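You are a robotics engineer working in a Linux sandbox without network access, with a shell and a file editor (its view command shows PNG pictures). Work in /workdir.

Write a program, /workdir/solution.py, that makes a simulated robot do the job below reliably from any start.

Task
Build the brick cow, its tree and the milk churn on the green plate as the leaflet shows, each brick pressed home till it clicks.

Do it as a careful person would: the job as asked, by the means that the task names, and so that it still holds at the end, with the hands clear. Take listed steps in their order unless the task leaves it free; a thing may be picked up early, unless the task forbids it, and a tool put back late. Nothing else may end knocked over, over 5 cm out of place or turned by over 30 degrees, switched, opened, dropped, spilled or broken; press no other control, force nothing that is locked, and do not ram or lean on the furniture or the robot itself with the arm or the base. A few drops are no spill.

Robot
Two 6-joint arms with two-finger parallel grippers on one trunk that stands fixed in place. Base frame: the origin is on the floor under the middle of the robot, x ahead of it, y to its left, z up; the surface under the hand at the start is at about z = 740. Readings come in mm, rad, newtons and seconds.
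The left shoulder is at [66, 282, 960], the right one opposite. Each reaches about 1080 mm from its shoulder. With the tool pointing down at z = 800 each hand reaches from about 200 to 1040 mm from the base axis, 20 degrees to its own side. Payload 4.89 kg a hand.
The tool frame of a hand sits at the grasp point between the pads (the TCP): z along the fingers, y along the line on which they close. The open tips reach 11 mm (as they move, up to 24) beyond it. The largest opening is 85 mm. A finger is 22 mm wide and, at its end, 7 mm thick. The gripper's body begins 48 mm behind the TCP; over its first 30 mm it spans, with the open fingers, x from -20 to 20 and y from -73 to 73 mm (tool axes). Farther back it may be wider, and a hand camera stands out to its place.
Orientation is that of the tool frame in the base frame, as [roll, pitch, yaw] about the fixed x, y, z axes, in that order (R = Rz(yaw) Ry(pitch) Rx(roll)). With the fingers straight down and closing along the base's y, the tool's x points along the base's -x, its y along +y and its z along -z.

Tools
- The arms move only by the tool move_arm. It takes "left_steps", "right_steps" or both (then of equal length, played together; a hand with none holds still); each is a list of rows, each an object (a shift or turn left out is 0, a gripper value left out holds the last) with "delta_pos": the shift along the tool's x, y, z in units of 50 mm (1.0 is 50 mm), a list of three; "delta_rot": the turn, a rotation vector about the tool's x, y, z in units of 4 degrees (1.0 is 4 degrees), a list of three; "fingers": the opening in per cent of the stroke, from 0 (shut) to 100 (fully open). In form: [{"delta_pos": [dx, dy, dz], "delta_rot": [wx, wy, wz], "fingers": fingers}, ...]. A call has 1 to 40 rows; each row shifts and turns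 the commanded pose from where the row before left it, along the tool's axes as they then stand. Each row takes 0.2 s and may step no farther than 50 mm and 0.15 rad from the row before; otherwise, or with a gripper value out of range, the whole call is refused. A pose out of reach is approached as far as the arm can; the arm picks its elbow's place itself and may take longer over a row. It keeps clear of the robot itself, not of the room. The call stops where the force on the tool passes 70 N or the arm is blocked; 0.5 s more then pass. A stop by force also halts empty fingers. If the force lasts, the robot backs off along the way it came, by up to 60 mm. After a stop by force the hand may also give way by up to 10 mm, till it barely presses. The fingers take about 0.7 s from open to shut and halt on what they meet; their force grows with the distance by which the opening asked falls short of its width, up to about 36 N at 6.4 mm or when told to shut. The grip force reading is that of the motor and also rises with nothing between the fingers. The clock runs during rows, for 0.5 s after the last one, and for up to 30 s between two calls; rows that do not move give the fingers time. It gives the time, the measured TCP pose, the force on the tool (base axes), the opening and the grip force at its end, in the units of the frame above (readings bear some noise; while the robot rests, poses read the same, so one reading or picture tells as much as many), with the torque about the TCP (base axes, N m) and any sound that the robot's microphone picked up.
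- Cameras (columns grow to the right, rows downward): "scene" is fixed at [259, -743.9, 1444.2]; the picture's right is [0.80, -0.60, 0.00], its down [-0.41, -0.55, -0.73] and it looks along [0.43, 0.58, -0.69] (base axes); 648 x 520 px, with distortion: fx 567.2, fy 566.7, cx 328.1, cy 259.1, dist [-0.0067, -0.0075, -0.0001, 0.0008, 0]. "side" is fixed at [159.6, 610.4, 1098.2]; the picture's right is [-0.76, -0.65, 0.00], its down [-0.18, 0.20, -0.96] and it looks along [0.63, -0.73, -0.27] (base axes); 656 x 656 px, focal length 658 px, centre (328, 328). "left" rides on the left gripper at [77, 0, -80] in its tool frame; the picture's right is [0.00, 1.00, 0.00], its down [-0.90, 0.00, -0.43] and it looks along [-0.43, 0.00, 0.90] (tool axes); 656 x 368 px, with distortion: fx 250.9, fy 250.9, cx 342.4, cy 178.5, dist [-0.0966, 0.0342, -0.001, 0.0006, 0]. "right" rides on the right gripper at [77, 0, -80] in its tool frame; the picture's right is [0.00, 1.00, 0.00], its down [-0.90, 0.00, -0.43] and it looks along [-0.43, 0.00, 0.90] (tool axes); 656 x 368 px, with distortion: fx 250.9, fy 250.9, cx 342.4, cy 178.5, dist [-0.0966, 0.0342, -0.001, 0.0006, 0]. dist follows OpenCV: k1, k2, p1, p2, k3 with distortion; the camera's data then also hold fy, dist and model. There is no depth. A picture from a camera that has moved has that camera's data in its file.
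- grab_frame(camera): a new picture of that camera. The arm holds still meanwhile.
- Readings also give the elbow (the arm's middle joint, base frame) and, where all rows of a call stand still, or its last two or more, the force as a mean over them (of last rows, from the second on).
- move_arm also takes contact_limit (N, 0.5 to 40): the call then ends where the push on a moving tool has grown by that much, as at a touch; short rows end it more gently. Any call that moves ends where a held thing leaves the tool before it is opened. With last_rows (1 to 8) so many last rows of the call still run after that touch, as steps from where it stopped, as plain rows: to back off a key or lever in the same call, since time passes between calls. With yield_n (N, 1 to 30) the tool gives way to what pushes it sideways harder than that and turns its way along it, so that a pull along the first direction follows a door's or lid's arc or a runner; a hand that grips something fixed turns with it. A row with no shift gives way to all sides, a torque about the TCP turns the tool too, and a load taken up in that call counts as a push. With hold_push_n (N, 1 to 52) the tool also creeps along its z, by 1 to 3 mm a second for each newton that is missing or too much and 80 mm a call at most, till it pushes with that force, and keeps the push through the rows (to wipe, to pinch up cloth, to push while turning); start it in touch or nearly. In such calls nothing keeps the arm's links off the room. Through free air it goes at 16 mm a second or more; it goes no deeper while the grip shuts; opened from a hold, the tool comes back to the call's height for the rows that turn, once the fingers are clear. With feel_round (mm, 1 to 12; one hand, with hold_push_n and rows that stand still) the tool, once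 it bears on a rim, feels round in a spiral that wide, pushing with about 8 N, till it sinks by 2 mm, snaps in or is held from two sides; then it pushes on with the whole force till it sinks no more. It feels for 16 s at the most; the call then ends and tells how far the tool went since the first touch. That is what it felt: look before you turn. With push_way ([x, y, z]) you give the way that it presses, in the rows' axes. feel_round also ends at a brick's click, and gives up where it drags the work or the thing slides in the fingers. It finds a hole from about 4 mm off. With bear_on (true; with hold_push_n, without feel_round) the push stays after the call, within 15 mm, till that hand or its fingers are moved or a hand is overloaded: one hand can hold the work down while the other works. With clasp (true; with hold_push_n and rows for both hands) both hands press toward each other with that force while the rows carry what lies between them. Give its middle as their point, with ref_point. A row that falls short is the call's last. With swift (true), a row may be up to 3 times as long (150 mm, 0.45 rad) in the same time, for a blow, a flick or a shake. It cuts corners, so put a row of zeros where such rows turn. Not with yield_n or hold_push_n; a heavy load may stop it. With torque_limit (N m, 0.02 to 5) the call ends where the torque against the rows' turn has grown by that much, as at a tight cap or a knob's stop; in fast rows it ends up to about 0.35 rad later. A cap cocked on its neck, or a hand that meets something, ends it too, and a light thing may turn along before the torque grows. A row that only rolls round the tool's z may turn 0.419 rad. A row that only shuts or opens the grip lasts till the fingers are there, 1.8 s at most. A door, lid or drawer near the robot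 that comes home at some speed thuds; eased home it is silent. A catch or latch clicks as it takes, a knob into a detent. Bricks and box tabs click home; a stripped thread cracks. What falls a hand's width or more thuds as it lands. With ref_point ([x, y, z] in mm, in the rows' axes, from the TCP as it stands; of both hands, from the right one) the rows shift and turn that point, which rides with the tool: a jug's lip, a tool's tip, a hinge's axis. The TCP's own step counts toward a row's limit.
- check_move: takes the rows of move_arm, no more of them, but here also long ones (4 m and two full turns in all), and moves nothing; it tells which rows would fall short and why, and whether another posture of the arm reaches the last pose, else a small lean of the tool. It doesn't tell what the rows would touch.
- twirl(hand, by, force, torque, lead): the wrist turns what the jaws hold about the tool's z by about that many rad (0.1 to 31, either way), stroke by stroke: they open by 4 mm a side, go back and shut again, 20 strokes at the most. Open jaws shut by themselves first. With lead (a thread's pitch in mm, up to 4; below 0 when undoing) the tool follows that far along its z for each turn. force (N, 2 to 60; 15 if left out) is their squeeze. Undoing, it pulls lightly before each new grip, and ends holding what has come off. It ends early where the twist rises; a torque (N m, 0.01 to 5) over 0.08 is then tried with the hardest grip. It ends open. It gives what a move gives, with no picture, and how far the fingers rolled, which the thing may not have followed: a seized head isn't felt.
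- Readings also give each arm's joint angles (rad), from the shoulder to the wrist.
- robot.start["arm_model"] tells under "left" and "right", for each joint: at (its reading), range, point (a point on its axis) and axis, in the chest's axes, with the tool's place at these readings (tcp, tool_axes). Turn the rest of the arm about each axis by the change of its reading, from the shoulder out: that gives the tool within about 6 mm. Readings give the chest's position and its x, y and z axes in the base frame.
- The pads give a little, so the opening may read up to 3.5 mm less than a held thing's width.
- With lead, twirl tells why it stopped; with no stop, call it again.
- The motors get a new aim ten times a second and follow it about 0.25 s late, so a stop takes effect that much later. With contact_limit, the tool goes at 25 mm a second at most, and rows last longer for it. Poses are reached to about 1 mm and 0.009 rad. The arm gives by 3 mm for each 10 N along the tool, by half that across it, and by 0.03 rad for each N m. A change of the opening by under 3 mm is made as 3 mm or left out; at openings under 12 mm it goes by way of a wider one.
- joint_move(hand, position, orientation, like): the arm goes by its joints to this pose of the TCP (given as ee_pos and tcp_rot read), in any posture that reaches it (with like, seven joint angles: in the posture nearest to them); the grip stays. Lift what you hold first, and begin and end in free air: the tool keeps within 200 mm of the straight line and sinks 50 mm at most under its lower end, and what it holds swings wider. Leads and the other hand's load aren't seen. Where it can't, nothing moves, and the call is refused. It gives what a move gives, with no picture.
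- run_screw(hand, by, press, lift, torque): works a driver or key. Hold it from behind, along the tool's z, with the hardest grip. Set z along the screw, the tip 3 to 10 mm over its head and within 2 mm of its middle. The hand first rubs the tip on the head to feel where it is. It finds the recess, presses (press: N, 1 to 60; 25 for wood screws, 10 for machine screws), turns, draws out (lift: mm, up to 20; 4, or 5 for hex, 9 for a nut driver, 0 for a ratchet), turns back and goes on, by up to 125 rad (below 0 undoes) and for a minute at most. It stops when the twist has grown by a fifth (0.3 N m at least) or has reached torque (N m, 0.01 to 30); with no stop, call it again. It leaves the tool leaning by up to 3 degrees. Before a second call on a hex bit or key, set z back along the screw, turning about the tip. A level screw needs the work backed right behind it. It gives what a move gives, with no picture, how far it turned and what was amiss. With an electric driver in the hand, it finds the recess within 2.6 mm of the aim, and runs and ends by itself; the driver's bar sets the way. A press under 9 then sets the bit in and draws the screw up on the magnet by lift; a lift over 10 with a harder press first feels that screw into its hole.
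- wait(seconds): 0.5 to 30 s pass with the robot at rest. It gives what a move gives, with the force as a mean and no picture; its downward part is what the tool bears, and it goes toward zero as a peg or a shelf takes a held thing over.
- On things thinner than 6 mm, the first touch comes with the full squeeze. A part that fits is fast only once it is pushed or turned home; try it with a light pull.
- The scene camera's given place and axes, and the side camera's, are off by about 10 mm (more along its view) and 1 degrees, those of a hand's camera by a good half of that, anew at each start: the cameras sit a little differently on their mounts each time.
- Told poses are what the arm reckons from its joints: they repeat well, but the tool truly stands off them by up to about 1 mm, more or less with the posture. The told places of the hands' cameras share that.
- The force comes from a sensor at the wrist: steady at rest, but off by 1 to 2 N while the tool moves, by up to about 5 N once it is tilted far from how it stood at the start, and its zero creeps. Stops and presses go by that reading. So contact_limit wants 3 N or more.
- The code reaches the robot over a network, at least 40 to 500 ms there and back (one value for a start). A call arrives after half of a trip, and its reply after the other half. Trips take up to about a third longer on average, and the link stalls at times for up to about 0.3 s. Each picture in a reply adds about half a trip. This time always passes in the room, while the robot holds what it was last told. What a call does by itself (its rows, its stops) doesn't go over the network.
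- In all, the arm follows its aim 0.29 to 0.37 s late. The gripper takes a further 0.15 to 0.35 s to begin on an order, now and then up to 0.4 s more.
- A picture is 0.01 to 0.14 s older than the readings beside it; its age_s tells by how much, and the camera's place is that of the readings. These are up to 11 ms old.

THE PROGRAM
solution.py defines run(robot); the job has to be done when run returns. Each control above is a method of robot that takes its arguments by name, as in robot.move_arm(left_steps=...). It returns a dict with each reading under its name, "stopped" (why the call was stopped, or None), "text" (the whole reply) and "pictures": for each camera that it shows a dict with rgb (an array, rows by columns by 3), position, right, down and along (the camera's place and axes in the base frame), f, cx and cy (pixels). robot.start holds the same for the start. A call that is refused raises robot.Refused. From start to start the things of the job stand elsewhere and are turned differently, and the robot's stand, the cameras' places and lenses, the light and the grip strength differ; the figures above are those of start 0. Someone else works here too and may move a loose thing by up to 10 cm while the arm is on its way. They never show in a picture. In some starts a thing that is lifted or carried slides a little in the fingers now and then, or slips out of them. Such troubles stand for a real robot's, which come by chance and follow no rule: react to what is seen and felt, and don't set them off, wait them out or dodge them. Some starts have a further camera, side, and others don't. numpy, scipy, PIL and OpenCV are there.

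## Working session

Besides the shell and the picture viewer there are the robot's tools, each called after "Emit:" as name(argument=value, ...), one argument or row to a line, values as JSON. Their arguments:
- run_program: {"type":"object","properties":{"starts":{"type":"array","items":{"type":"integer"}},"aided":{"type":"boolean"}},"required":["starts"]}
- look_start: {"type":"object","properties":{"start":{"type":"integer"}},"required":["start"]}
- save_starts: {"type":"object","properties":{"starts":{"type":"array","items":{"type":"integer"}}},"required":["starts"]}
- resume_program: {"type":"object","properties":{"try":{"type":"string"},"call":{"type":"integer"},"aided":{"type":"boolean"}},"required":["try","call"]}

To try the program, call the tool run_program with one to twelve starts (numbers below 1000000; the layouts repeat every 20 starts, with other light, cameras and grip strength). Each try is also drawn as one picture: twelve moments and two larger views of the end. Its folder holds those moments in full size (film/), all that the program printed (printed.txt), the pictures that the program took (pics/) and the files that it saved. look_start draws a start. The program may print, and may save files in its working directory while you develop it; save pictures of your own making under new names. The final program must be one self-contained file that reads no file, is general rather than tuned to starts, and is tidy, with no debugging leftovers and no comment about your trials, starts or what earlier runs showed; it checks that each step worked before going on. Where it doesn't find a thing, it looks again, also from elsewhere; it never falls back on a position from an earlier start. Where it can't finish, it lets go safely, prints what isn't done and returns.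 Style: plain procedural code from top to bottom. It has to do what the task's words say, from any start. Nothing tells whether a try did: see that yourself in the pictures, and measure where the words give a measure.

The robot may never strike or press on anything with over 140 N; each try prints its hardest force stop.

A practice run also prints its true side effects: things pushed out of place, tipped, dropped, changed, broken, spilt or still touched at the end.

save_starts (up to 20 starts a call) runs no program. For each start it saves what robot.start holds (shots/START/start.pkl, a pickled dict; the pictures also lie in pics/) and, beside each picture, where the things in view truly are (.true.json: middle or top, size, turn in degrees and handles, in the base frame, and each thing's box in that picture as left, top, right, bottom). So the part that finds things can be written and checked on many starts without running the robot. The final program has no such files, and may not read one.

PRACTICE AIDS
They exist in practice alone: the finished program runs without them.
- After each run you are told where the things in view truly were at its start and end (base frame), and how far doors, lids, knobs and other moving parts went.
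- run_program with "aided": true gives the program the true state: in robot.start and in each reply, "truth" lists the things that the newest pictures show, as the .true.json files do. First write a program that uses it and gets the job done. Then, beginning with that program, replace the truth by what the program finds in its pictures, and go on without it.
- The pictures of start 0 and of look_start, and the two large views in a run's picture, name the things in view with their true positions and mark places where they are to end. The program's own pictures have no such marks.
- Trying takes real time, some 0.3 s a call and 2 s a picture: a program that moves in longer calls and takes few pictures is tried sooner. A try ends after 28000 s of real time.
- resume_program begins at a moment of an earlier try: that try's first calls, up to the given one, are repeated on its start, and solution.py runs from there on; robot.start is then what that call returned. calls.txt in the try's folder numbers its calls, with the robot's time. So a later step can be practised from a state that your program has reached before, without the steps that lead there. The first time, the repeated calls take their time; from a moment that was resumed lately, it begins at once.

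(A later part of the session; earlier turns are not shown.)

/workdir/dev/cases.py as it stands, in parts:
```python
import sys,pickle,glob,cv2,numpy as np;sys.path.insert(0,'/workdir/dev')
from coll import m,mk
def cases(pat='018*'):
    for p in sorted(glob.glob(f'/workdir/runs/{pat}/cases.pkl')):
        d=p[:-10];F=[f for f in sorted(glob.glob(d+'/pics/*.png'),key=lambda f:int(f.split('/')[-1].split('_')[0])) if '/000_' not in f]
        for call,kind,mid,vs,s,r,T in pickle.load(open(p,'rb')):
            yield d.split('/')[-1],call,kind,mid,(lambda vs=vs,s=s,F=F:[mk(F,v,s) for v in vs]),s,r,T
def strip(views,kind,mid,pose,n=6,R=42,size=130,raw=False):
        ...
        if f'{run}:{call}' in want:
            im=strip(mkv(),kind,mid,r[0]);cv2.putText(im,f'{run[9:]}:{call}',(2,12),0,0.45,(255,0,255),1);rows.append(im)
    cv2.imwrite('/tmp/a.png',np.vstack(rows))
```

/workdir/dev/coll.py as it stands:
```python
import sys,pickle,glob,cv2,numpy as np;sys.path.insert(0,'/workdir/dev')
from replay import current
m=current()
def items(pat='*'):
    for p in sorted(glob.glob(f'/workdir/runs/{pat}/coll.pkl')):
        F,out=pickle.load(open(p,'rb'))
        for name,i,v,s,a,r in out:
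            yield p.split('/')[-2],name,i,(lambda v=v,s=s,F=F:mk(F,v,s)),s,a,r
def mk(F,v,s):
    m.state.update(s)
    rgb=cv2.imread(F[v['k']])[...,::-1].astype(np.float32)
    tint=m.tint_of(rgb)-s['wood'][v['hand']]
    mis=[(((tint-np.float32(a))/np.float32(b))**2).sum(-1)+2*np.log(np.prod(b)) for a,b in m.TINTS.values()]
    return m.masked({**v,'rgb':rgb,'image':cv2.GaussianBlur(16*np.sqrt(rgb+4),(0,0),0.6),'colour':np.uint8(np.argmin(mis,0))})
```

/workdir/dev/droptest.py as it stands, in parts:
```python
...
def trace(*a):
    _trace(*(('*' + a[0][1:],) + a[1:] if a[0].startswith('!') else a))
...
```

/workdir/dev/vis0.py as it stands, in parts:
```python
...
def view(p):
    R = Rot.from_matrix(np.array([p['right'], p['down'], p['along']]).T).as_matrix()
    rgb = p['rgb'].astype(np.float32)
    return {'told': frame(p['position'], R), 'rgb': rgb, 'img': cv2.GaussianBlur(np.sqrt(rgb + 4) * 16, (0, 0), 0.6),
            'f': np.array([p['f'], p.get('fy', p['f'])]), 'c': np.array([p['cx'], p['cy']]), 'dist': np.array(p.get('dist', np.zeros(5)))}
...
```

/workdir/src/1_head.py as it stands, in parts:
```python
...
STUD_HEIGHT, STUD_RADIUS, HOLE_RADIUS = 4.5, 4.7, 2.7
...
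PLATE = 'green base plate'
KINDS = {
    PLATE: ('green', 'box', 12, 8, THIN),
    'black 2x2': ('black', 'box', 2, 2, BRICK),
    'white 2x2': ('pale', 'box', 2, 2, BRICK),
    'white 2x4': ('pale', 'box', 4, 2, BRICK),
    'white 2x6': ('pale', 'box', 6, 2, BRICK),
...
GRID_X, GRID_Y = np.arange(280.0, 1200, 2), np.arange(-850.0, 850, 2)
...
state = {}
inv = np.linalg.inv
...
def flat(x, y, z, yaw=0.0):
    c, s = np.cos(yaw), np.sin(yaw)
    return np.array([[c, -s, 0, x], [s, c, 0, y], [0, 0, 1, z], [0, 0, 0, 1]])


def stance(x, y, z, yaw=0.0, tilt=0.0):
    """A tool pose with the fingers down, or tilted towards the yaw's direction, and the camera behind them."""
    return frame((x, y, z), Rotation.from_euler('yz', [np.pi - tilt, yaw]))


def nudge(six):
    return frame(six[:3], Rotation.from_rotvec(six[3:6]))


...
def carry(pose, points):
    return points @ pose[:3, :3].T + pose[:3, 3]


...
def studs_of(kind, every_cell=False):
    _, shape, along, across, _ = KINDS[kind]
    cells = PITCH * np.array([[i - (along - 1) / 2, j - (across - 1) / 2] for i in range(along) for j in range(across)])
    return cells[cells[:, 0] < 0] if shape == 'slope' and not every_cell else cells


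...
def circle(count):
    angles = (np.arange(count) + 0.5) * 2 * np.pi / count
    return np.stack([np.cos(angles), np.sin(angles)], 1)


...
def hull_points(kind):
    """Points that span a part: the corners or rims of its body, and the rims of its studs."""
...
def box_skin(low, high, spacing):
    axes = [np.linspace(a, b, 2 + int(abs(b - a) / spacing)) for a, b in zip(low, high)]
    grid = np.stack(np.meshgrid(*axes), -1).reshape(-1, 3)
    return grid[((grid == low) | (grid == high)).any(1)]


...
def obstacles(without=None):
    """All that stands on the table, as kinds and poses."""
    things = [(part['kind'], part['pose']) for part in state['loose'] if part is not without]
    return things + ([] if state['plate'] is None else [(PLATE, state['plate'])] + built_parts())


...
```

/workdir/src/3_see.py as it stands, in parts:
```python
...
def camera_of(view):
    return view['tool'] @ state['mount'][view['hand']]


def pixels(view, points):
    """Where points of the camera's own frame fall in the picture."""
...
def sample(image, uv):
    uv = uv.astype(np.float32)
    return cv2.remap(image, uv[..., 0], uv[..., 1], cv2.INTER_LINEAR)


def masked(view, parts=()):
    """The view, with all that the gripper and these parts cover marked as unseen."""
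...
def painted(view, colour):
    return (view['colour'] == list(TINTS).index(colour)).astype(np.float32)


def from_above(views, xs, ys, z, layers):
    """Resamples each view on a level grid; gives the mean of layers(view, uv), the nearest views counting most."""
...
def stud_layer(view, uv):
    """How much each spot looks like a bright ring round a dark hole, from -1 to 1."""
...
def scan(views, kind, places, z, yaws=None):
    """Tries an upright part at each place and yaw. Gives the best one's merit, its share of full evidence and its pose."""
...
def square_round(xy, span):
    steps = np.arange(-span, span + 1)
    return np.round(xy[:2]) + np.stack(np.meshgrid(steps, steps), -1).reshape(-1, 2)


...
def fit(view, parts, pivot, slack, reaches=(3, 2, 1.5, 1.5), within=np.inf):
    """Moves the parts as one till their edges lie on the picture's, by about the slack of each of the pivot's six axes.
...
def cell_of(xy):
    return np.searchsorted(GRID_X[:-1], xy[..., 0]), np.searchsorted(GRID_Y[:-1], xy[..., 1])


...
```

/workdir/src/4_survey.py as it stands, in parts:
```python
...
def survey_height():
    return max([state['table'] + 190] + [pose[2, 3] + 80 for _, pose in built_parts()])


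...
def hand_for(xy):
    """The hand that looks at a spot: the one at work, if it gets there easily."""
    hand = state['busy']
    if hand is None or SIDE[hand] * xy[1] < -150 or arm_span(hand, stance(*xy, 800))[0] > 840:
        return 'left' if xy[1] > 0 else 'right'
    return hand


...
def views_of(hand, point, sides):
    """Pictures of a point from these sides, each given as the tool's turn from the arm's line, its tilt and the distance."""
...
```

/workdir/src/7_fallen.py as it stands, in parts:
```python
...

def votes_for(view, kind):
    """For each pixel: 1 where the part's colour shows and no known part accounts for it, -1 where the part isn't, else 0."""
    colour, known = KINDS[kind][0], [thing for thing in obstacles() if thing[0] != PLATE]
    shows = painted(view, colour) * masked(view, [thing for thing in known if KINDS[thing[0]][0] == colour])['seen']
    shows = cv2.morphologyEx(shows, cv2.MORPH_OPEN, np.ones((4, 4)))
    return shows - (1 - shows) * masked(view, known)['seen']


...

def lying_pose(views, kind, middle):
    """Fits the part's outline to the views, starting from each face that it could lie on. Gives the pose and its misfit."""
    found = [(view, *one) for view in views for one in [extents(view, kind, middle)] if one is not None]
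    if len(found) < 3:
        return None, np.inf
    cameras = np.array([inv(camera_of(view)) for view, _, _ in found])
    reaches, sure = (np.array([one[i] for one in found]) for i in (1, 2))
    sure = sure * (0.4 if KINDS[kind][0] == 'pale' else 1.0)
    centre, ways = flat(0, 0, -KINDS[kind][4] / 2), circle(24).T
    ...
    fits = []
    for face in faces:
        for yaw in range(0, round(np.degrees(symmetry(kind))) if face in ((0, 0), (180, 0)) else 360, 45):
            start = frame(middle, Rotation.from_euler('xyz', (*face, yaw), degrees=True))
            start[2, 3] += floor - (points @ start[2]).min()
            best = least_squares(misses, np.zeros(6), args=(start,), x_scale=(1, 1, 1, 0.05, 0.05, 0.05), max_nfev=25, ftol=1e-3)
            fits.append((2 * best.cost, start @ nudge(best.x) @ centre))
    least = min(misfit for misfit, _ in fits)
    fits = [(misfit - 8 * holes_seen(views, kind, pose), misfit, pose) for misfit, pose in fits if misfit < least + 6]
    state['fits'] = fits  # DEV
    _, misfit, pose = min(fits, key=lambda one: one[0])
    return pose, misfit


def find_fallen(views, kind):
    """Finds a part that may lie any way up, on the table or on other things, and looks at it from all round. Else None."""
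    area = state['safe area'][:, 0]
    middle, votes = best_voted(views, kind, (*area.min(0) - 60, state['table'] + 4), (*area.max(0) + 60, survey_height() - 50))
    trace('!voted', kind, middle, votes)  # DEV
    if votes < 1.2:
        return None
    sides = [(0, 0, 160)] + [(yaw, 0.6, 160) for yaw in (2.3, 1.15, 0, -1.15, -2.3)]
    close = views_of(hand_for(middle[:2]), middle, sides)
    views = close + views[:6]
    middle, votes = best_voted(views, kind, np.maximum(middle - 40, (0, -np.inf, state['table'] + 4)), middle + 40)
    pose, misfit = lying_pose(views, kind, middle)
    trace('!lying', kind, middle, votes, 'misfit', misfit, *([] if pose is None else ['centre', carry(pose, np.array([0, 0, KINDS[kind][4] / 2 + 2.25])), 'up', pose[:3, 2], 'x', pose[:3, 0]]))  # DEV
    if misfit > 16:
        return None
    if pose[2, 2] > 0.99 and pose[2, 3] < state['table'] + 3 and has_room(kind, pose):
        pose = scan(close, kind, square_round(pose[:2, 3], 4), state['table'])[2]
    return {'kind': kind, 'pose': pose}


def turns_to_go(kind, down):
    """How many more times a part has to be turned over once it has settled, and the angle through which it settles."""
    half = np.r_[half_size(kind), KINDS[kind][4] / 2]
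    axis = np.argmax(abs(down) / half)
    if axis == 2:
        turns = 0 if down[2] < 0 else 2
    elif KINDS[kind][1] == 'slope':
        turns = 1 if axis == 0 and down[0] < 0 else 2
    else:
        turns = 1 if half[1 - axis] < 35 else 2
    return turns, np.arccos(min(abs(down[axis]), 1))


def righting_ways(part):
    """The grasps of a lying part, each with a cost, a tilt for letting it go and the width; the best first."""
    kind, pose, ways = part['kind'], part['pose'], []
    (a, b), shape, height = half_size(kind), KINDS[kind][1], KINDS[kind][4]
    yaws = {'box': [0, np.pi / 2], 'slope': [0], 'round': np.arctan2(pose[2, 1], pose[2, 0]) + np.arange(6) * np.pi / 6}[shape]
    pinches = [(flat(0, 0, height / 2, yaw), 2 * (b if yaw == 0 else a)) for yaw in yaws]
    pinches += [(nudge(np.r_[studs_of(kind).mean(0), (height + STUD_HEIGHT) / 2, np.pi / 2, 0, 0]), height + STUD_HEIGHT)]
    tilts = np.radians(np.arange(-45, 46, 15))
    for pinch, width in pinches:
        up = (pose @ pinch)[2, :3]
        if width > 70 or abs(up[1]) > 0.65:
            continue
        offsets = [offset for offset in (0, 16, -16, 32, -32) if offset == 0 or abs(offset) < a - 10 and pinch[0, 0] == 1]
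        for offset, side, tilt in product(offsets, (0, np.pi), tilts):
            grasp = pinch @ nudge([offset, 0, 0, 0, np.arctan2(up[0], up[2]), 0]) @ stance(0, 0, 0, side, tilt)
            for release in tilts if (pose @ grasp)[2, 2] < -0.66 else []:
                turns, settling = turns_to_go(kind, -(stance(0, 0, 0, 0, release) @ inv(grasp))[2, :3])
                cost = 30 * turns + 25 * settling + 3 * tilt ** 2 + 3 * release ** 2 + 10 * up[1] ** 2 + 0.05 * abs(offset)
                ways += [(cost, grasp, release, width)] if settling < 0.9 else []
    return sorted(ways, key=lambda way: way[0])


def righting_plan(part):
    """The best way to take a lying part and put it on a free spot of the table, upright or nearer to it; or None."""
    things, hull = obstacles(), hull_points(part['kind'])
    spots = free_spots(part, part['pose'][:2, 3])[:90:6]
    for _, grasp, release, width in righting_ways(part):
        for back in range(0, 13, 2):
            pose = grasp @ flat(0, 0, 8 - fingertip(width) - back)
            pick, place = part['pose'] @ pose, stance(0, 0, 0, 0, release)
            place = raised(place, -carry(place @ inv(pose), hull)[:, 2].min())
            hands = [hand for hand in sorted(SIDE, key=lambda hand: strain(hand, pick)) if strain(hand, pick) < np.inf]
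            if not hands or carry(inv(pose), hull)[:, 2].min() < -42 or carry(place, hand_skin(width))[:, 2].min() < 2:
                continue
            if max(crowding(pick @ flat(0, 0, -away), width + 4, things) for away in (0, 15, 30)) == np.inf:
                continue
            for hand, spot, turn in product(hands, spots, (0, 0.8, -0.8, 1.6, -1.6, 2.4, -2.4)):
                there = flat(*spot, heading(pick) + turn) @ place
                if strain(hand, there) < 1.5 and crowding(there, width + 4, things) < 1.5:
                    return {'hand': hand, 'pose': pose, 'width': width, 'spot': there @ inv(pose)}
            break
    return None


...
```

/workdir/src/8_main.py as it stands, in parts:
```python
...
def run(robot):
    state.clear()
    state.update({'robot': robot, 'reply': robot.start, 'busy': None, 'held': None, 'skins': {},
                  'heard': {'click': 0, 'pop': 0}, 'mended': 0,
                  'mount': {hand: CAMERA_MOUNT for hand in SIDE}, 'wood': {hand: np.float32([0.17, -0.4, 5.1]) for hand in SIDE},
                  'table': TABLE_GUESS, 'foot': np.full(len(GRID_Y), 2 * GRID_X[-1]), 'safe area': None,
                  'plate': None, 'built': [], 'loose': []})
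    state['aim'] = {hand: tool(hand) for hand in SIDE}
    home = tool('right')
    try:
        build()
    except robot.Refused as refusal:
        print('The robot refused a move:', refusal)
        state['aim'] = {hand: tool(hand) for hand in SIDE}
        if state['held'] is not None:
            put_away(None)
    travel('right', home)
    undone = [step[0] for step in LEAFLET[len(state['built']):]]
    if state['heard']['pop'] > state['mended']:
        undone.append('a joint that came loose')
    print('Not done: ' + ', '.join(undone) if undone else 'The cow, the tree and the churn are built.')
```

View /tmp/a.png

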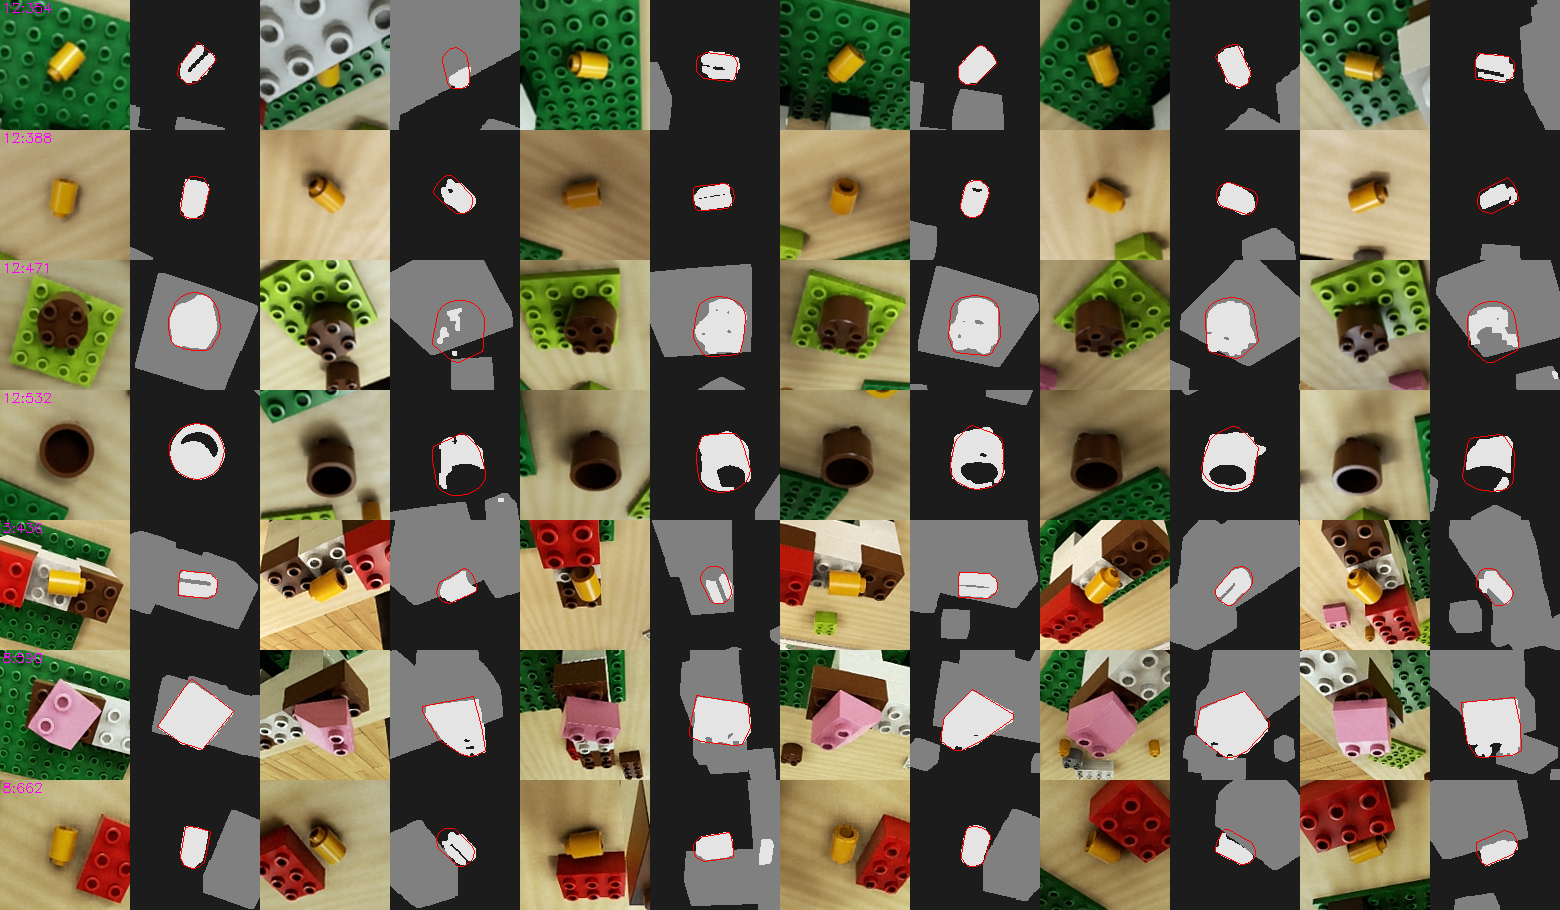

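```bash
cd /workdir && cp -r src dev/src_018 && python3 - <<'E'
import re
p='src/7_fallen.py';s=open(p).read()
a=s.index('def votes_for');b=s.index('def turns_to_go')
s=s[:a]+'''def rays_of(view):
    """For each pixel, its line of sight in the camera's frame, one unit deep."""
    if view['hand'] not in state['rays']:
        lens = np.array([[view['focal'][0], 0, view['centre'][0]], [0, view['focal'][1], view['centre'][1]], [0, 0, 1]])
        spots = np.float32(np.dstack(np.indices(view['colour'].shape)[::-1]))
        rays = cv2.undistortPoints(spots.reshape(-1, 1, 2), lens, view['dist']).reshape(spots.shape)
        state['rays'][view['hand']] = np.dstack([rays, np.ones(rays.shape[:2])])
    return state['rays'][view['hand']]


def votes_for(view, kind):
    """For each pixel: 1 where the part's colour shows and nothing known accounts for it, -1 where the part isn't, else 0."""
    colour, known = KINDS[kind][0], [thing for thing in obstacles() if thing[0] != PLATE]
    camera = camera_of(view)
    rays = rays_of(view) @ camera[:3, :3].T
    ends = camera[:3, 3] + rays * (state['table'] - camera[2, 3]) / np.minimum(rays[..., 2:], -0.01)
    before_leaflet = ends[..., 0] < cv2.erode(state['foot'][None], np.ones((1, 101)))[0, cell_of(ends)[1]]
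    shows = painted(view, colour) * masked(view, [thing for thing in known if KINDS[thing[0]][0] == colour])['seen']
    shows = cv2.morphologyEx(shows * (before_leaflet | (colour != 'pale')), cv2.MORPH_OPEN, np.ones((3, 3)))
    return shows - (painted(view, 'table') + painted(view, 'green')) * masked(view, known)['seen']


def best_voted(views, kind, *boxes):
    """The votes of the point in these boxes that most views agree to lie in the part, and that point."""
    pictures, best = [votes_for(view, kind) for view in views], []
    for low, high in boxes:
        low = np.maximum(low, (GRID_X[0], GRID_Y[0], state['table'] + 4))
        grid = np.stack(np.meshgrid(*(np.arange(a, b, 4.0) for a, b in zip(low, high)), indexing='ij'), -1)
        rows = grid.reshape(len(grid), -1, 3)
        votes = sum(sample(picture, pixels(view, carry(inv(camera_of(view)), rows))) for view, picture in zip(views, pictures))
        votes = votes * (rows[..., 0] < state['foot'][cell_of(rows)[1]] - 8)
        votes = gaussian_filter(votes.reshape(grid.shape[:3]), (1.5, 1.5, 1), mode='nearest') - 0.004 * (grid[..., 2] - state['table'])
        best.append((votes.max(), grid.reshape(-1, 3)[votes.argmax()]))
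    return max(best, key=lambda one: one[0])


def extents(view, kind, middle):
    """How far the part's patch in a picture reaches in each of 24 directions, and whether it surely ends there."""
    votes, local = votes_for(view, kind), carry(inv(camera_of(view)), middle)
    _, labels = cv2.connectedComponents(cv2.morphologyEx(np.uint8(votes > 0), cv2.MORPH_CLOSE, np.ones((5, 5))))
    near = sample(labels.astype(np.float32), pixels(view, local + box_skin((-6, -6, 0), (6, 6, 0), 2))[None].round()).astype(int)
    if not near.any():
        return None
    patch = labels == np.bincount(near[near > 0]).argmax()
    rays = rays_of(view)[patch, :2] @ circle(24).T
    unsure = cv2.dilate(cv2.morphologyEx(np.uint8((votes == 0) & ~patch), cv2.MORPH_OPEN, np.ones((4, 4))), np.ones((9, 9)))
    return rays.max(0), unsure[patch][rays.argmax(0)] == 0


def holes_seen(views, kind, pose):
    """Above 0 if holes show where this pose has them, below 0 if they don't, and 0 if no view faces them.

    The underside of a part with a single stud counts as one wide hole."""
    studs, total = studs_of(kind), 0
    faces = [(flat(0, 0, KINDS[kind][4] + STUD_HEIGHT), 1)] + [(stance(0, 0, 0), 1.8)] * (len(studs) == 1)
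    for face, size in faces:
        steps, turned = size * np.arange(-50, 51), [{**view, 'tool': inv(pose @ face) @ view['tool']} for view in views]
        holes = from_above(turned, steps, steps, 0, lambda view, uv: stud_layer(view, uv) - 0.4)[0]
        holes = cv2.dilate(holes, np.ones((5, 5) if size == 1 else (3, 3)))
        yaws = np.arange(0, 1.6, 0.2) if KINDS[kind][1] == 'round' else [0]
        total += max(holes[tuple(np.int32(studs @ flat(0, 0, 0, yaw)[:2, :2] + 50.5).T)].mean() for yaw in yaws)
    return total


'''+s[s.index('def lying_pose'):]
open(p,'w').write(s)
s=open('src/8_main.py').read().replace("'skins': {},","'skins': {}, 'rays': {},");open('src/8_main.py','w').write(s)
s=open('dev/coll.py').read().replace("m.state.update(s)","m.state.update(s);m.state['rays']={} if m.state.get('F') is not F else m.state['rays'];m.state['F']=F");open('dev/coll.py','w').write(s)
E
cat dev/replay.py | head -30
cat > dev/refit.py <<'E'
import sys,time;sys.path.insert(0,'/workdir/dev')
from cases import *
from multiprocessing import Pool
pat=sys.argv[1];only=sys.argv[2] if len(sys.argv)>2 else ''
C=[c for c in cases(pat) if only in c[2]]
def one(i):
    run,call,kind,mid,mkv,s,r,T=C[i]
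    views=mkv();v,mid2=m.best_voted(views,kind,(mid-20,mid+20))
    p,mis=m.lying_pose(views,kind,mid2)
    out='%s:%d %s v%.1f mis %.1f'%(run[4:].replace('start',''),call,kind,v,mis)
    if p is not None:
        c=m.carry(p,np.array([0,0,m.KINDS[kind][4]/2+2.25]));tilt=round(np.degrees(np.arccos(p[2,2])))
        out+=' tilt %d'%tilt
        if T and np.linalg.norm(c-T['centre'])<15: out+=' T %d err %s'%(T['tilt'],np.round(c-T['centre'],1))
        f=sorted(m.state['fits'],key=lambda x:x[0]);alt=[x for x in f if x[2][:3,2]@p[:3,2]<0.7]
        out+=' holes %.2f up %s'%((f[0][1]-f[0][0])/8,np.round(p[:3,2],1))
        if alt: out+=' alt dm %.1f holes %.2f'%(alt[0][1]-mis,(alt[0][1]-alt[0][0])/8)
    im=strip(views,kind,mid2,p);cv2.putText(im,f'{run[9:]}:{call}',(2,12),0,0.45,(255,0,255),1);cv2.imwrite(f'/tmp/case_{run[9:]}_{call}.png',im)
    return out
with Pool(2) as P:
    for o in P.imap(one,range(len(C))): print(o)
E
OMP_NUM_THREADS=1 python3 dev/refit.py '018*'
```

```text
import pickle,glob,cv2,numpy as np,types,re
class Done(Exception): pass
class Fake:
    class Refused(Exception): pass
    def __init__(s,run,stop=None):
        d='/workdir/runs/'+run
        s.L=pickle.load(open(d+'/log.pkl','rb'));s.i=0;s.start=s.L[0][2];s.k=0;s.stop=stop
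        s.F=[f for f in sorted(glob.glob(d+'/pics/*.png'),key=lambda f:int(f.split('/')[-1].split('_')[0])) if '/000_' not in f]
    def __getattr__(s,name):
        def call(**kw):
            s.i+=1
            if s.i>=len(s.L) or s.i==s.stop: raise Done()
            n,k,r=s.L[s.i]; assert n==name,(s.i,n,name)
            if n=='grab_frame':
                r={**r,'pictures':{c:{**p,'rgb':cv2.imread(s.F[s.k])[...,::-1].copy()} for c,p in r['pictures'].items()}};s.k+=1
            return r
        return call
def module(path):
    src=open(path).read().split('# ---------------------------------------------------------------- dev recorder')[0]
    m=types.ModuleType('m');exec(compile(src,path,'exec'),m.__dict__);m.trace=lambda *a:None;return m
def current():
    src=''.join(open(f).read() for f in sorted(glob.glob('/workdir/src/[1-9]_*.py')))+open('/workdir/dev/trace.py').read()
    m=types.ModuleType('m');exec(compile(src,'cur','exec'),m.__dict__);m.trace=lambda *a:None;return m
def replay(run,patch=None,stop=None):
    m=module(f'/workdir/runs/{run}/solution.py');f=Fake(run,stop)
    if patch: patch(m,f)
    try: m.run(f)
    except Done: pass
    return m,f
10:295 brown round v8.9 mis 9.3 tilt 12 holes 0.37 up [-0.2  0.1  1. ] alt dm 0.7 holes 0.00
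10:359 brown round v7.3 mis 18.9 tilt 13 holes 0.41 up [-0.1  0.2  1. ] alt dm 1.1 holes 0.00
10:423 brown round v7.2 mis 8.7 tilt 9 holes 0.38 up [-0.1  0.1  1. ] alt dm 0.8 holes 0.00
12:354 yellow round v5.2 mis 6.6 tilt 79 T 73 err [ 0.4 -0.8 -0.8] holes -0.24 up [ 0.9 -0.5  0.2] alt dm 1.6 holes -0.60
12:388 yellow round v6.0 mis 4.9 tilt 90 T 90 err [ 1.3 -0.5 -0.1] holes 0.49 up [ 0.7 -0.7  0. ] alt dm 1.3 holes 0.34
12:447 brown round v8.1 mis 0.6 tilt 9 holes 0.38 up [ 0.1 -0.1  1. ] alt dm 0.6 holes 0.13
12:459 lime 4x4 plate v9.9 mis 8.9 tilt 2 holes 0.23 up [ 0. -0.  1.] alt dm 0.7 holes 0.00
12:471 brown round v8.4 mis 0.1 tilt 4 holes 0.42 up [ 0.1 -0.   1. ] alt dm 0.7 holes 0.13
12:532 brown round v10.1 mis 8.3 tilt 9 holes -0.02 up [-0.1 -0.1  1. ] alt dm 0.5 holes 0.00
12:566 brown round v7.9 mis 13.7 tilt 88 holes 0.49 up [0.1 1.  0. ] alt dm -0.7 holes -0.02
12:629 brown round v6.1 mis 15.5 tilt 93 holes 0.41 up [ 0.2  1.  -0. ] alt dm 0.3 holes -0.04
12:693 brown round v6.4 mis 20.3 tilt 86 holes 0.43 up [0.1 1.  0.1] alt dm -0.2 holes 0.00
2:385 lime 2x2 v7.0 mis 5.1 tilt 90 holes 0.48 up [-1.  -0.2 -0. ] alt dm 3.9 holes 0.00
2:465 pink slope v8.8 mis 3.4 tilt 139 T 142 err [ 0.4 -0.7 -0.2] holes 0.00 up [-0.2 -0.6 -0.8] alt dm 5.3 holes -0.38
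2:521 brown 2x4 v9.8 mis 12.7 tilt 17 T 13 err [ 0.4 -0.7 -1.5] holes 0.31 up [ 0.1 -0.3  1. ] alt dm 1.5 holes 0.00
2:533 lime 2x2 v8.5 mis 20.6 tilt 20 holes 0.20 up [-0.3  0.1  0.9] alt dm 1.2 holes 0.00
2:567 brown 2x4 v10.1 mis 12.8 tilt 18 T 13 err [ 0.3 -0.5 -0.6] holes 0.21 up [ 0.2 -0.3  1. ] alt dm 1.4 holes 0.00
2:631 brown 2x4 v8.4 mis 10.1 tilt 16 T 13 err [ 0.1 -0.8 -0.9] holes 0.29 up [ 0.2 -0.2  1. ] alt dm 1.7 holes 0.00
2:695 brown 2x4 v8.3 mis 8.6 tilt 16 T 13 err [-0.4  0.2  0.3] holes 0.32 up [ 0.2 -0.2  1. ] alt dm 1.1 holes 0.00
3:317 yellow round v6.3 mis 3.0 tilt 90 T 90 err [-0.8 -0.7 -0.5] holes 1.02 up [0.4 0.9 0. ] alt dm 2.9 holes 0.43
3:376 yellow round v5.3 mis 5.8 tilt 4 T 0 err [ 0.6  1.1 -0.8] holes 0.47 up [-0.  -0.1  1. ] alt dm -0.5 holes 0.07
3:436 yellow round v5.8 mis 0.3 tilt 93 T 90 err [-0.8 -0.2  0.4] holes 0.80 up [-0.1  1.  -0.1] alt dm 0.8 holes 0.35
3:471 grey round v7.5 mis 15.0 tilt 2 holes 0.37 up [ 0. -0.  1.] alt dm 0.7 holes 0.25
3:506 pink slope v7.4 mis 6.4 tilt 2 T 0 err [-0.2  0.4  0.6] holes 0.32 up [0. 0. 1.] alt dm 4.6 holes 0.00
3:530 pink slope v7.4 mis 6.9 tilt 1 T 0 err [-0.4  0.3  1.1] holes 0.28 up [ 0. -0.  1.] alt dm 4.2 holes 0.00
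3:554 pink slope v7.4 mis 6.4 tilt 2 T 0 err [-0.2  0.5  0.4] holes 0.31 up [0. 0. 1.] alt dm 5.0 holes 0.00
3:578 pink slope v7.4 mis 7.6 tilt 2 T 0 err [-0.4  0.4  0.6] holes 0.29 up [0. 0. 1.] alt dm 4.6 holes 0.00
3:602 pink slope v7.4 mis 6.4 tilt 1 T 0 err [-0.3  0.4  0.2] holes 0.37 up [0. 0. 1.] alt dm 4.4 holes 0.00
3:626 pink slope v7.5 mis 5.8 tilt 2 T 0 err [-0.5  0.5  0.9] holes 0.32 up [0. 0. 1.] alt dm 5.1 holes 0.00
3:650 pink slope v7.5 mis 6.4 tilt 1 T 0 err [-0.5  0.4  0.5] holes 0.33 up [ 0. -0.  1.] alt dm 5.1 holes 0.00
3:674 pink slope v7.4 mis 6.8 tilt 2 T 0 err [-0.3  0.5  0.6] holes 0.30 up [0. 0. 1.] alt dm 5.1 holes 0.00
7:387 grey round v7.7 mis 12.0 tilt 89 holes 0.33 up [-0.7  0.7  0. ] alt dm 0.9 holes 0.10
7:444 grey round v-0.6 mis inf
7:507 grey round v7.2 mis 9.6 tilt 86 holes 0.00 up [ 0.8 -0.6  0.1] alt dm 0.4 holes -0.00
7:564 grey round v-0.3 mis inf
7:628 grey round v-0.6 mis inf
7:692 grey round v-0.6 mis inf
8:293 white 2x4 v9.3 mis 24.2 tilt 10 T 13 err [-0.9 -0.4  1.2] holes 0.43 up [-0.1 -0.1  1. ] alt dm 0.8 holes 0.00
8:328 grey round v-0.2 mis inf
8:436 brown round v9.2 mis 6.8 tilt 178 holes 0.00 up [ 0.  0. -1.] alt dm 1.7 holes -0.02
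8:470 brown round v7.8 mis 6.9 tilt 90 holes 0.50 up [ 0.2 -1.   0. ] alt dm 2.6 holes -0.01
8:534 brown round v8.0 mis 8.4 tilt 88 holes 0.46 up [ 0.2 -1.   0. ] alt dm 1.8 holes 0.02
8:590 pink slope v8.4 mis 1.2 tilt 3 holes 0.50 up [-0. -0.  1.] alt dm 3.1 holes 0.00
8:662 yellow round v6.6 mis 1.8 tilt 89 T 90 err [-0.5 -1.2 -0.4] holes 0.44 up [1.  0.2 0. ] alt dm 2.0 holes 0.23
8:697 yellow round v6.4 mis 3.3 tilt 90 T 90 err [-0.7 -1.1 -0.6] holes 0.96 up [ 1.   0.2 -0. ] alt dm 2.5 holes 0.24
8:806 yellow round v6.2 mis 6.0 tilt 90 T 90 err [-0.3 -0.1 -1.2] holes 0.43 up [ 0.6 -0.8  0. ] alt dm 2.6 holes 0.28
```

```bash
cd /workdir && python3 - <<'E'
p='src/7_fallen.py';s=open(p).read()
a=s.index("        holes = from_above(turned");b=s.index("    return total")
s=s[:a]+'''        holes = from_above(turned, steps, steps, 0, lambda view, uv: stud_layer(view, uv) - 0.45)[0]
        shifts = np.int32(square_round(np.array([50, 50]), 3 if size == 1 else 1))
        yaws = np.arange(0, 1.6, 0.1) if KINDS[kind][1] == 'round' else (-0.04, 0, 0.04)
        total += max(holes[tuple((shifts[:, None] + np.int32(np.round(studs @ flat(0, 0, 0, yaw)[:2, :2]))).T)].mean(0).max()
                     for yaw in yaws)
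'''+s[b:]
open(p,'w').write(s)
E
OMP_NUM_THREADS=1 python3 dev/refit.py '018*' | grep -v inf | grep -vE "^3:(53|55|57|60|62|65)" | sed 's/ v[0-9.]* / /; s/err \[[^]]*\]//'
```

```text
10:295 brown round mis 10.0 tilt 11 holes 0.32 up [-0.2  0.1  1. ] alt dm 0.1 holes 0.00
10:359 brown round mis 18.8 tilt 17 holes 0.32 up [-0.1  0.3  1. ] alt dm 1.2 holes 0.00
10:423 brown round mis 8.7 tilt 9 holes 0.32 up [-0.1  0.1  1. ] alt dm 0.8 holes 0.00
12:354 yellow round mis 6.6 tilt 76 T 73  holes -0.29 up [ 0.8 -0.5  0.2] alt dm 1.7 holes -0.65
12:388 yellow round mis 4.9 tilt 90 T 90  holes 0.44 up [ 0.7 -0.7  0. ] alt dm 1.3 holes 0.29
12:447 brown round mis 0.6 tilt 9 holes 0.33 up [ 0.1 -0.1  1. ] alt dm 0.1 holes 0.00
12:459 lime 4x4 plate mis 8.9 tilt 2 holes 0.16 up [ 0. -0.  1.] alt dm 0.7 holes 0.00
12:471 brown round mis 0.1 tilt 4 holes 0.31 up [ 0.1 -0.   1. ] alt dm 0.1 holes 0.00
12:532 brown round mis 8.8 tilt 171 holes 0.00 up [ 0.1  0.1 -1. ] alt dm -0.5 holes -0.17
12:566 brown round mis 13.7 tilt 88 holes 0.44 up [0.1 1.  0. ] alt dm -0.7 holes -0.12
12:629 brown round mis 15.9 tilt 91 holes 0.37 up [ 0.2  1.  -0. ] alt dm -0.0 holes -0.19
12:693 brown round mis 20.2 tilt 87 holes 0.31 up [0.1 1.  0.1] alt dm -0.1 holes 0.00
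2:385 lime 2x2 mis 5.1 tilt 90 holes 0.42 up [-1.  -0.2 -0. ] alt dm 3.9 holes 0.00
2:465 pink slope mis 3.4 tilt 139 T 142  holes 0.00 up [-0.2 -0.6 -0.8] alt dm 5.3 holes -0.26
2:521 brown 2x4 mis 12.7 tilt 17 T 13  holes 0.24 up [ 0.1 -0.3  1. ] alt dm 1.5 holes 0.00
2:533 lime 2x2 mis 20.6 tilt 20 holes 0.14 up [-0.3  0.1  0.9] alt dm 1.2 holes 0.00
2:567 brown 2x4 mis 12.9 tilt 18 T 13  holes 0.17 up [ 0.2 -0.3  1. ] alt dm 1.3 holes 0.00
2:631 brown 2x4 mis 10.1 tilt 16 T 13  holes 0.22 up [ 0.1 -0.2  1. ] alt dm 1.7 holes 0.00
2:695 brown 2x4 mis 8.6 tilt 16 T 13  holes 0.25 up [ 0.2 -0.2  1. ] alt dm 1.1 holes 0.00
3:317 yellow round mis 3.0 tilt 90 T 90  holes 0.92 up [0.4 0.9 0. ] alt dm 2.9 holes 0.33
3:376 yellow round mis 5.8 tilt 4 T 0  holes 0.42 up [-0.  -0.1  1. ] alt dm -0.5 holes 0.02
3:436 yellow round mis 0.3 tilt 93 T 90  holes 0.70 up [-0.1  1.  -0.1] alt dm 0.8 holes 0.30
3:471 grey round mis 15.0 tilt 3 holes 0.26 up [ 0. -0.  1.] alt dm 0.5 holes 0.00
3:506 pink slope mis 6.4 tilt 2 T 0  holes 0.27 up [0. 0. 1.] alt dm 4.6 holes 0.00
3:674 pink slope mis 6.8 tilt 2 T 0  holes 0.25 up [0. 0. 1.] alt dm 5.1 holes 0.00
7:387 grey round mis 12.0 tilt 89 holes 0.25 up [-0.7  0.7  0. ] alt dm 0.8 holes 0.00
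7:507 grey round mis 9.6 tilt 86 holes 0.00 up [ 0.8 -0.6  0.1] alt dm 0.5 holes 0.00
8:293 white 2x4 mis 24.2 tilt 10 T 13  holes 0.38 up [-0.1 -0.1  1. ] alt dm 0.8 holes 0.00
8:436 brown round mis 6.8 tilt 178 holes 0.00 up [ 0.  0. -1.] alt dm 1.9 holes -0.16
8:470 brown round mis 6.9 tilt 90 holes 0.45 up [ 0.2 -1.   0. ] alt dm 2.6 holes -0.11
8:534 brown round mis 8.4 tilt 88 holes 0.36 up [ 0.2 -1.   0. ] alt dm 1.7 holes -0.09
8:590 pink slope mis 1.2 tilt 3 holes 0.45 up [-0. -0.  1.] alt dm 3.1 holes 0.00
8:662 yellow round mis 1.8 tilt 89 T 90  holes 0.39 up [1.  0.2 0. ] alt dm 2.0 holes 0.18
8:697 yellow round mis 3.3 tilt 90 T 90  holes 0.86 up [ 1.   0.2 -0. ] alt dm 2.5 holes 0.24
8:806 yellow round mis 6.0 tilt 90 T 90  holes 0.38 up [ 0.6 -0.8  0. ] alt dm 2.6 holes 0.23
```

```bash
cd /workdir && cat dev/collect.py; ls runs/*/coll.pkl; cat > /tmp/y.py <<'E'
import sys;sys.path.insert(0,'/workdir/dev')
from coll import *
import collections
print(collections.Counter(n for _,n,*_ in items()))
E
python3 /tmp/y.py
```

```text
import sys,copy,pickle,time;sys.path.insert(0,'/workdir/dev')
from replay import *
for run in sys.argv[1:]:
    out=[]
    def patch(m,f):
        def slim(v): return {**{k:x for k,x in v.items() if k not in('image','colour','seen')},'k':f.k-1}
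        def snap(): return copy.deepcopy({k:m.state[k] for k in('mount','plate','built','loose','held','table','wood')})
        for name in('check_grip','sight_seat'):
            def w(view,*a,name=name,fn=getattr(m,name)):
                s=snap();r=fn(view,*a);out.append((name,f.i,slim(view),s,a,r));return r
            setattr(m,name,w)
        g=m.grip_seen
        def gs(view,held,slack):
            if 'bias' not in held and slack is held['slack']: out.append(('gripped',f.i,slim(view),snap(),(),None))
            return g(view,held,slack)
        m.grip_seen=gs
        sp=m.sight_part
        def s2(plan,o):
            before=copy.deepcopy(plan['part']);r=sp(plan,o)
            out.append(('sight',f.i,slim(last[0]),snap(),(before,copy.deepcopy(plan['part'])),r));return r
        m.sight_part=s2
        lk=m.look;last=[None]
        def l2(h): last[0]=lk(h);return last[0]
        m.look=l2
    t=time.time();m,f=replay(run,patch);pickle.dump((f.F,out),open(f'/workdir/runs/{run}/coll.pkl','wb'));print(run,f.i,len(f.L),len(out),round(time.time()-t))
runs/011_start0/coll.pkl
runs/012_start1/coll.pkl
runs/016_start10/coll.pkl
runs/016_start11/coll.pkl
runs/016_start2/coll.pkl
runs/016_start3/coll.pkl
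runs/016_start4/coll.pkl
runs/016_start5/coll.pkl
runs/016_start6/coll.pkl
runs/016_start7/coll.pkl
runs/016_start8/coll.pkl
runs/016_start9/coll.pkl
Counter({'sight': 269, 'gripped': 265, 'check_grip': 254, 'sight_seat': 239})
```

```bash
cd /workdir && cat > /tmp/y.py <<'E'
import sys;sys.path.insert(0,'/workdir/dev')
from coll import *
from cases import cases
import collections
res=collections.defaultdict(list)
for run,n,i,mkv,s,a,r in items():
    if n=='sight' and r:
        part=a[1];k=part['kind'];p=part['pose'];v=mkv()
        up=m.holes_seen([v],k,p)
        if k=='yellow round':
            dn=m.holes_seen([v],k,p@m.stance(0,0,23.7));res['y'].append((round(up,2),round(dn,2)))
        else: res[k].append(round(up,2))
for k in res: print(k,sorted(res[k])[:40 if k=='y' else 4])
for run,call,kind,mid,mkv,s,r,T in cases('018_start12'):
    if call in(532,):
        for v in mkv():
            p=m.flat(527,-17,740)
            sh=m.scan([v],'yellow round',m.square_round(p[:2,3],4),740)
            p=sh[2];ag=m.fit(v,[('yellow round',p)],p,(3,3,.6,0,0,0))[1]
            print('dist %.0f share %.2f agreed %.2f'%(np.linalg.norm(m.camera_of(v)[:3,3]-p[:3,3]),sh[1],ag),round(m.holes_seen([v],'yellow round',p),2),round(m.holes_seen([v],'yellow round',p@m.stance(0,0,23.7)),2))
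E
python3 /tmp/y.py | sed 's/np.float32//g; s/np.float64//g'
```

```text
black 2x2 [(0.22), (0.22), (0.23), (0.26)]
white 2x2 [(0.46), (0.46), (0.47), (0.48)]
white 2x6 [(0.42), (0.46), (0.47), (0.47)]
brown 2x2 [(0.42), (0.45), (0.45), (0.45)]
brown 2x3 [(0.38), (0.38), (0.39), (0.4)]
red 2x3 [(0.36), (0.4), (0.41), (0.41)]
white 2x4 plate [(0.47), (0.47), (0.49), (0.49)]
white 2x4 [(0.48), (0.49), (0.49), (0.5)]
brown 2x4 [(0.39), (0.39), (0.42), (0.42)]
pink slope [(0.5), (0.5), (0.5), (0.51)]
y [((0.46), (-0.17)), ((0.47), (0.05)), ((0.48), (0.08)), ((0.48), (0.09)), ((0.48), (0.1)), ((0.48), (0.11)), ((0.48), (0.13)), ((0.49), (0.08)), ((0.49), (0.11)), ((0.49), (0.12)), ((0.49), (0.12)), ((0.49), (0.12)), ((0.49), (0.15)), ((0.49), (0.19)), ((0.5), (0.04)), ((0.5), (0.07)), ((0.5), (0.12)), ((0.5), (0.19)), ((0.51), (0.07)), ((0.51), (0.09)), ((0.51), (0.1)), ((0.51), (0.13)), ((0.51), (0.17)), ((0.52), (0.03)), ((0.52), (0.05)), ((0.52), (0.06)), ((0.52), (0.07)), ((0.52), (0.07)), ((0.52), (0.1)), ((0.52), (0.12)), ((0.52), (0.15)), ((0.52), (0.16)), ((0.53), (0.1)), ((0.53), (0.1))]
brown round [(0.42), (0.43), (0.44), (0.45)]
grey round [(0.47), (0.49), (0.5), (0.5)]
lime 4x4 plate [(0.48), (0.49), (0.5), (0.5)]
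lime 2x2 [(0.5), (0.5), (0.5), (0.5)]
dist 168 share 0.24 agreed 0.65 0.0 0.0
dist 229 share 0.57 agreed 0.59 0.48 0.49
dist 171 share 0.32 agreed 0.44 0.31 0.42
dist 131 share 0.53 agreed 0.63 0.22 0.5
dist 154 share 0.41 agreed 0.61 0.12 0.33
dist 204 share 0.00 agreed 0.45 0.0 0.0
dist 389 share 0.56 agreed 0.70 0.41 0.43
dist 368 share 0.59 agreed 0.56 0.36 0.46
dist 379 share 0.00 agreed 0.00 0.0 0.0
dist 301 share 0.00 agreed 0.00 0.0 0.0
dist 287 share 0.74 agreed 0.45 0.38 0.48
dist 315 share 0.64 agreed 0.57 0.37 0.49
```

```bash
cd /workdir && python3 - <<'E'
p='src/7_fallen.py';s=open(p).read()
s=s.replace("misfit - 8 * holes_seen","misfit - 12 * holes_seen")
a=s.index('def find_fallen');b=s.index('def turns_to_go')
s=s[:a]+'''def find_fallen(views, kind):
    """Finds a part that may lie any way up, on the table or on other things, and looks at it from all round. Else None."""
    plate = state['plate'][:3, 3]
    votes, middle = best_voted(views, kind, ((0, -700, 0), (1100, 700, plate[2] + 30)),
                               (plate - 130, (*plate[:2] + 130, survey_height() - 50)))
    trace('!voted', kind, middle, votes)  # DEV
    if votes < 1.2:
        return None
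    sides = [(0, 0, 160)] + [(yaw, 0.6, 160) for yaw in (2.3, 1.15, 0, -1.15, -2.3)]
    close = views_of(hand_for(middle[:2]), middle, sides)
    views = close + sorted(views, key=lambda view: np.linalg.norm(camera_of(view)[:3, 3] - middle))[:6]
    votes, middle = best_voted(views, kind, (middle - 40, middle + 40))
    pose, misfit = lying_pose(views, kind, middle)
    trace('!lying', kind, middle, votes, 'misfit', misfit, *([] if pose is None else ['centre', carry(pose, np.array([0, 0, KINDS[kind][4] / 2 + 2.25])), 'up', pose[:3, 2], 'x', pose[:3, 0]]))  # DEV
    if votes < 2.5 or misfit > 50:
        return None
    return {'kind': kind, 'pose': pose}


'''+s[b:]
a=s.index('def righting_ways');b=s.index('def righting_plan')
s=s[:a]+'''def pinches_of(part):
    """The ways to close the fingers on a lying part, square to its faces or not: a cost, the pinch's frame and the width."""
    kind, pose = part['kind'], part['pose']
    hull, is_round = hull_points(kind), KINDS[kind][1] == 'round'
    level = flat(0, 0, 0, np.arctan2(pose[2, 1], pose[2, 0]) * is_round)
    turns = [(0, level @ nudge(np.r_[0, 0, 0, axis] * np.pi / 2)) for axis in ((0, 0, 0), (0, 0, 1), (1, 0, 0))]
    turns += [(0 if is_round and abs(pose[2, 2]) > 0.95 else 25, flat(*pose[:3, 3], yaw)) for yaw in np.arange(8) * np.pi / 8]
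    pinches = []
    for number, (cost, turn) in enumerate(turns):
        turn = turn if number < 3 else inv(pose) @ turn
        points = carry(inv(turn), hull)
        middle, sizes = (points.min(0) + points.max(0)) / 2, np.ptp(points, axis=0)
        pinches += [(cost + 0.05 * abs(offset), turn @ flat(*middle + (offset, 0, 0)), sizes[1])
                    for offset in (0, 16, -16, 32, -32) if offset == 0 or abs(offset) < sizes[0] / 2 - 10]
    return pinches


def righting_ways(part):
    """The grasps of a lying part, each with a cost, a tilt for letting it go and the width; the best first."""
    tilts, ways = np.radians(np.arange(-45, 46, 15)), []
    for (cost, pinch, width), side, tilt in product(pinches_of(part), (0, np.pi), tilts):
        up = (part['pose'] @ pinch)[2, :3]
        grasp = pinch @ nudge([0, 0, 0, 0, np.arctan2(up[0], up[2]), 0]) @ stance(0, 0, 0, side, tilt)
        if width < 70 and abs(up[1]) < 0.65 and (part['pose'] @ grasp)[2, 2] < -0.66:
            for release in tilts:
                turns, settling = turns_to_go(part['kind'], -(stance(0, 0, 0, 0, release) @ inv(grasp))[2, :3])
                more = 30 * turns + 25 * settling + 3 * tilt ** 2 + 3 * release ** 2 + 10 * up[1] ** 2
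                ways += [(cost + more, grasp, release, width)] if settling < 0.9 else []
    return sorted(ways, key=lambda way: way[0])


'''+s[b:]
open(p,'w').write(s)
E
sed -n '/^def righting_plan/,$p' src/7_fallen.py | head -5
```

```text
def righting_plan(part):
    """The best way to take a lying part and put it on a free spot of the table, upright or nearer to it; or None."""
    things, hull = obstacles(), hull_points(part['kind'])
    spots = free_spots(part, part['pose'][:2, 3])[:90:6]
    for _, grasp, release, width in righting_ways(part):
```

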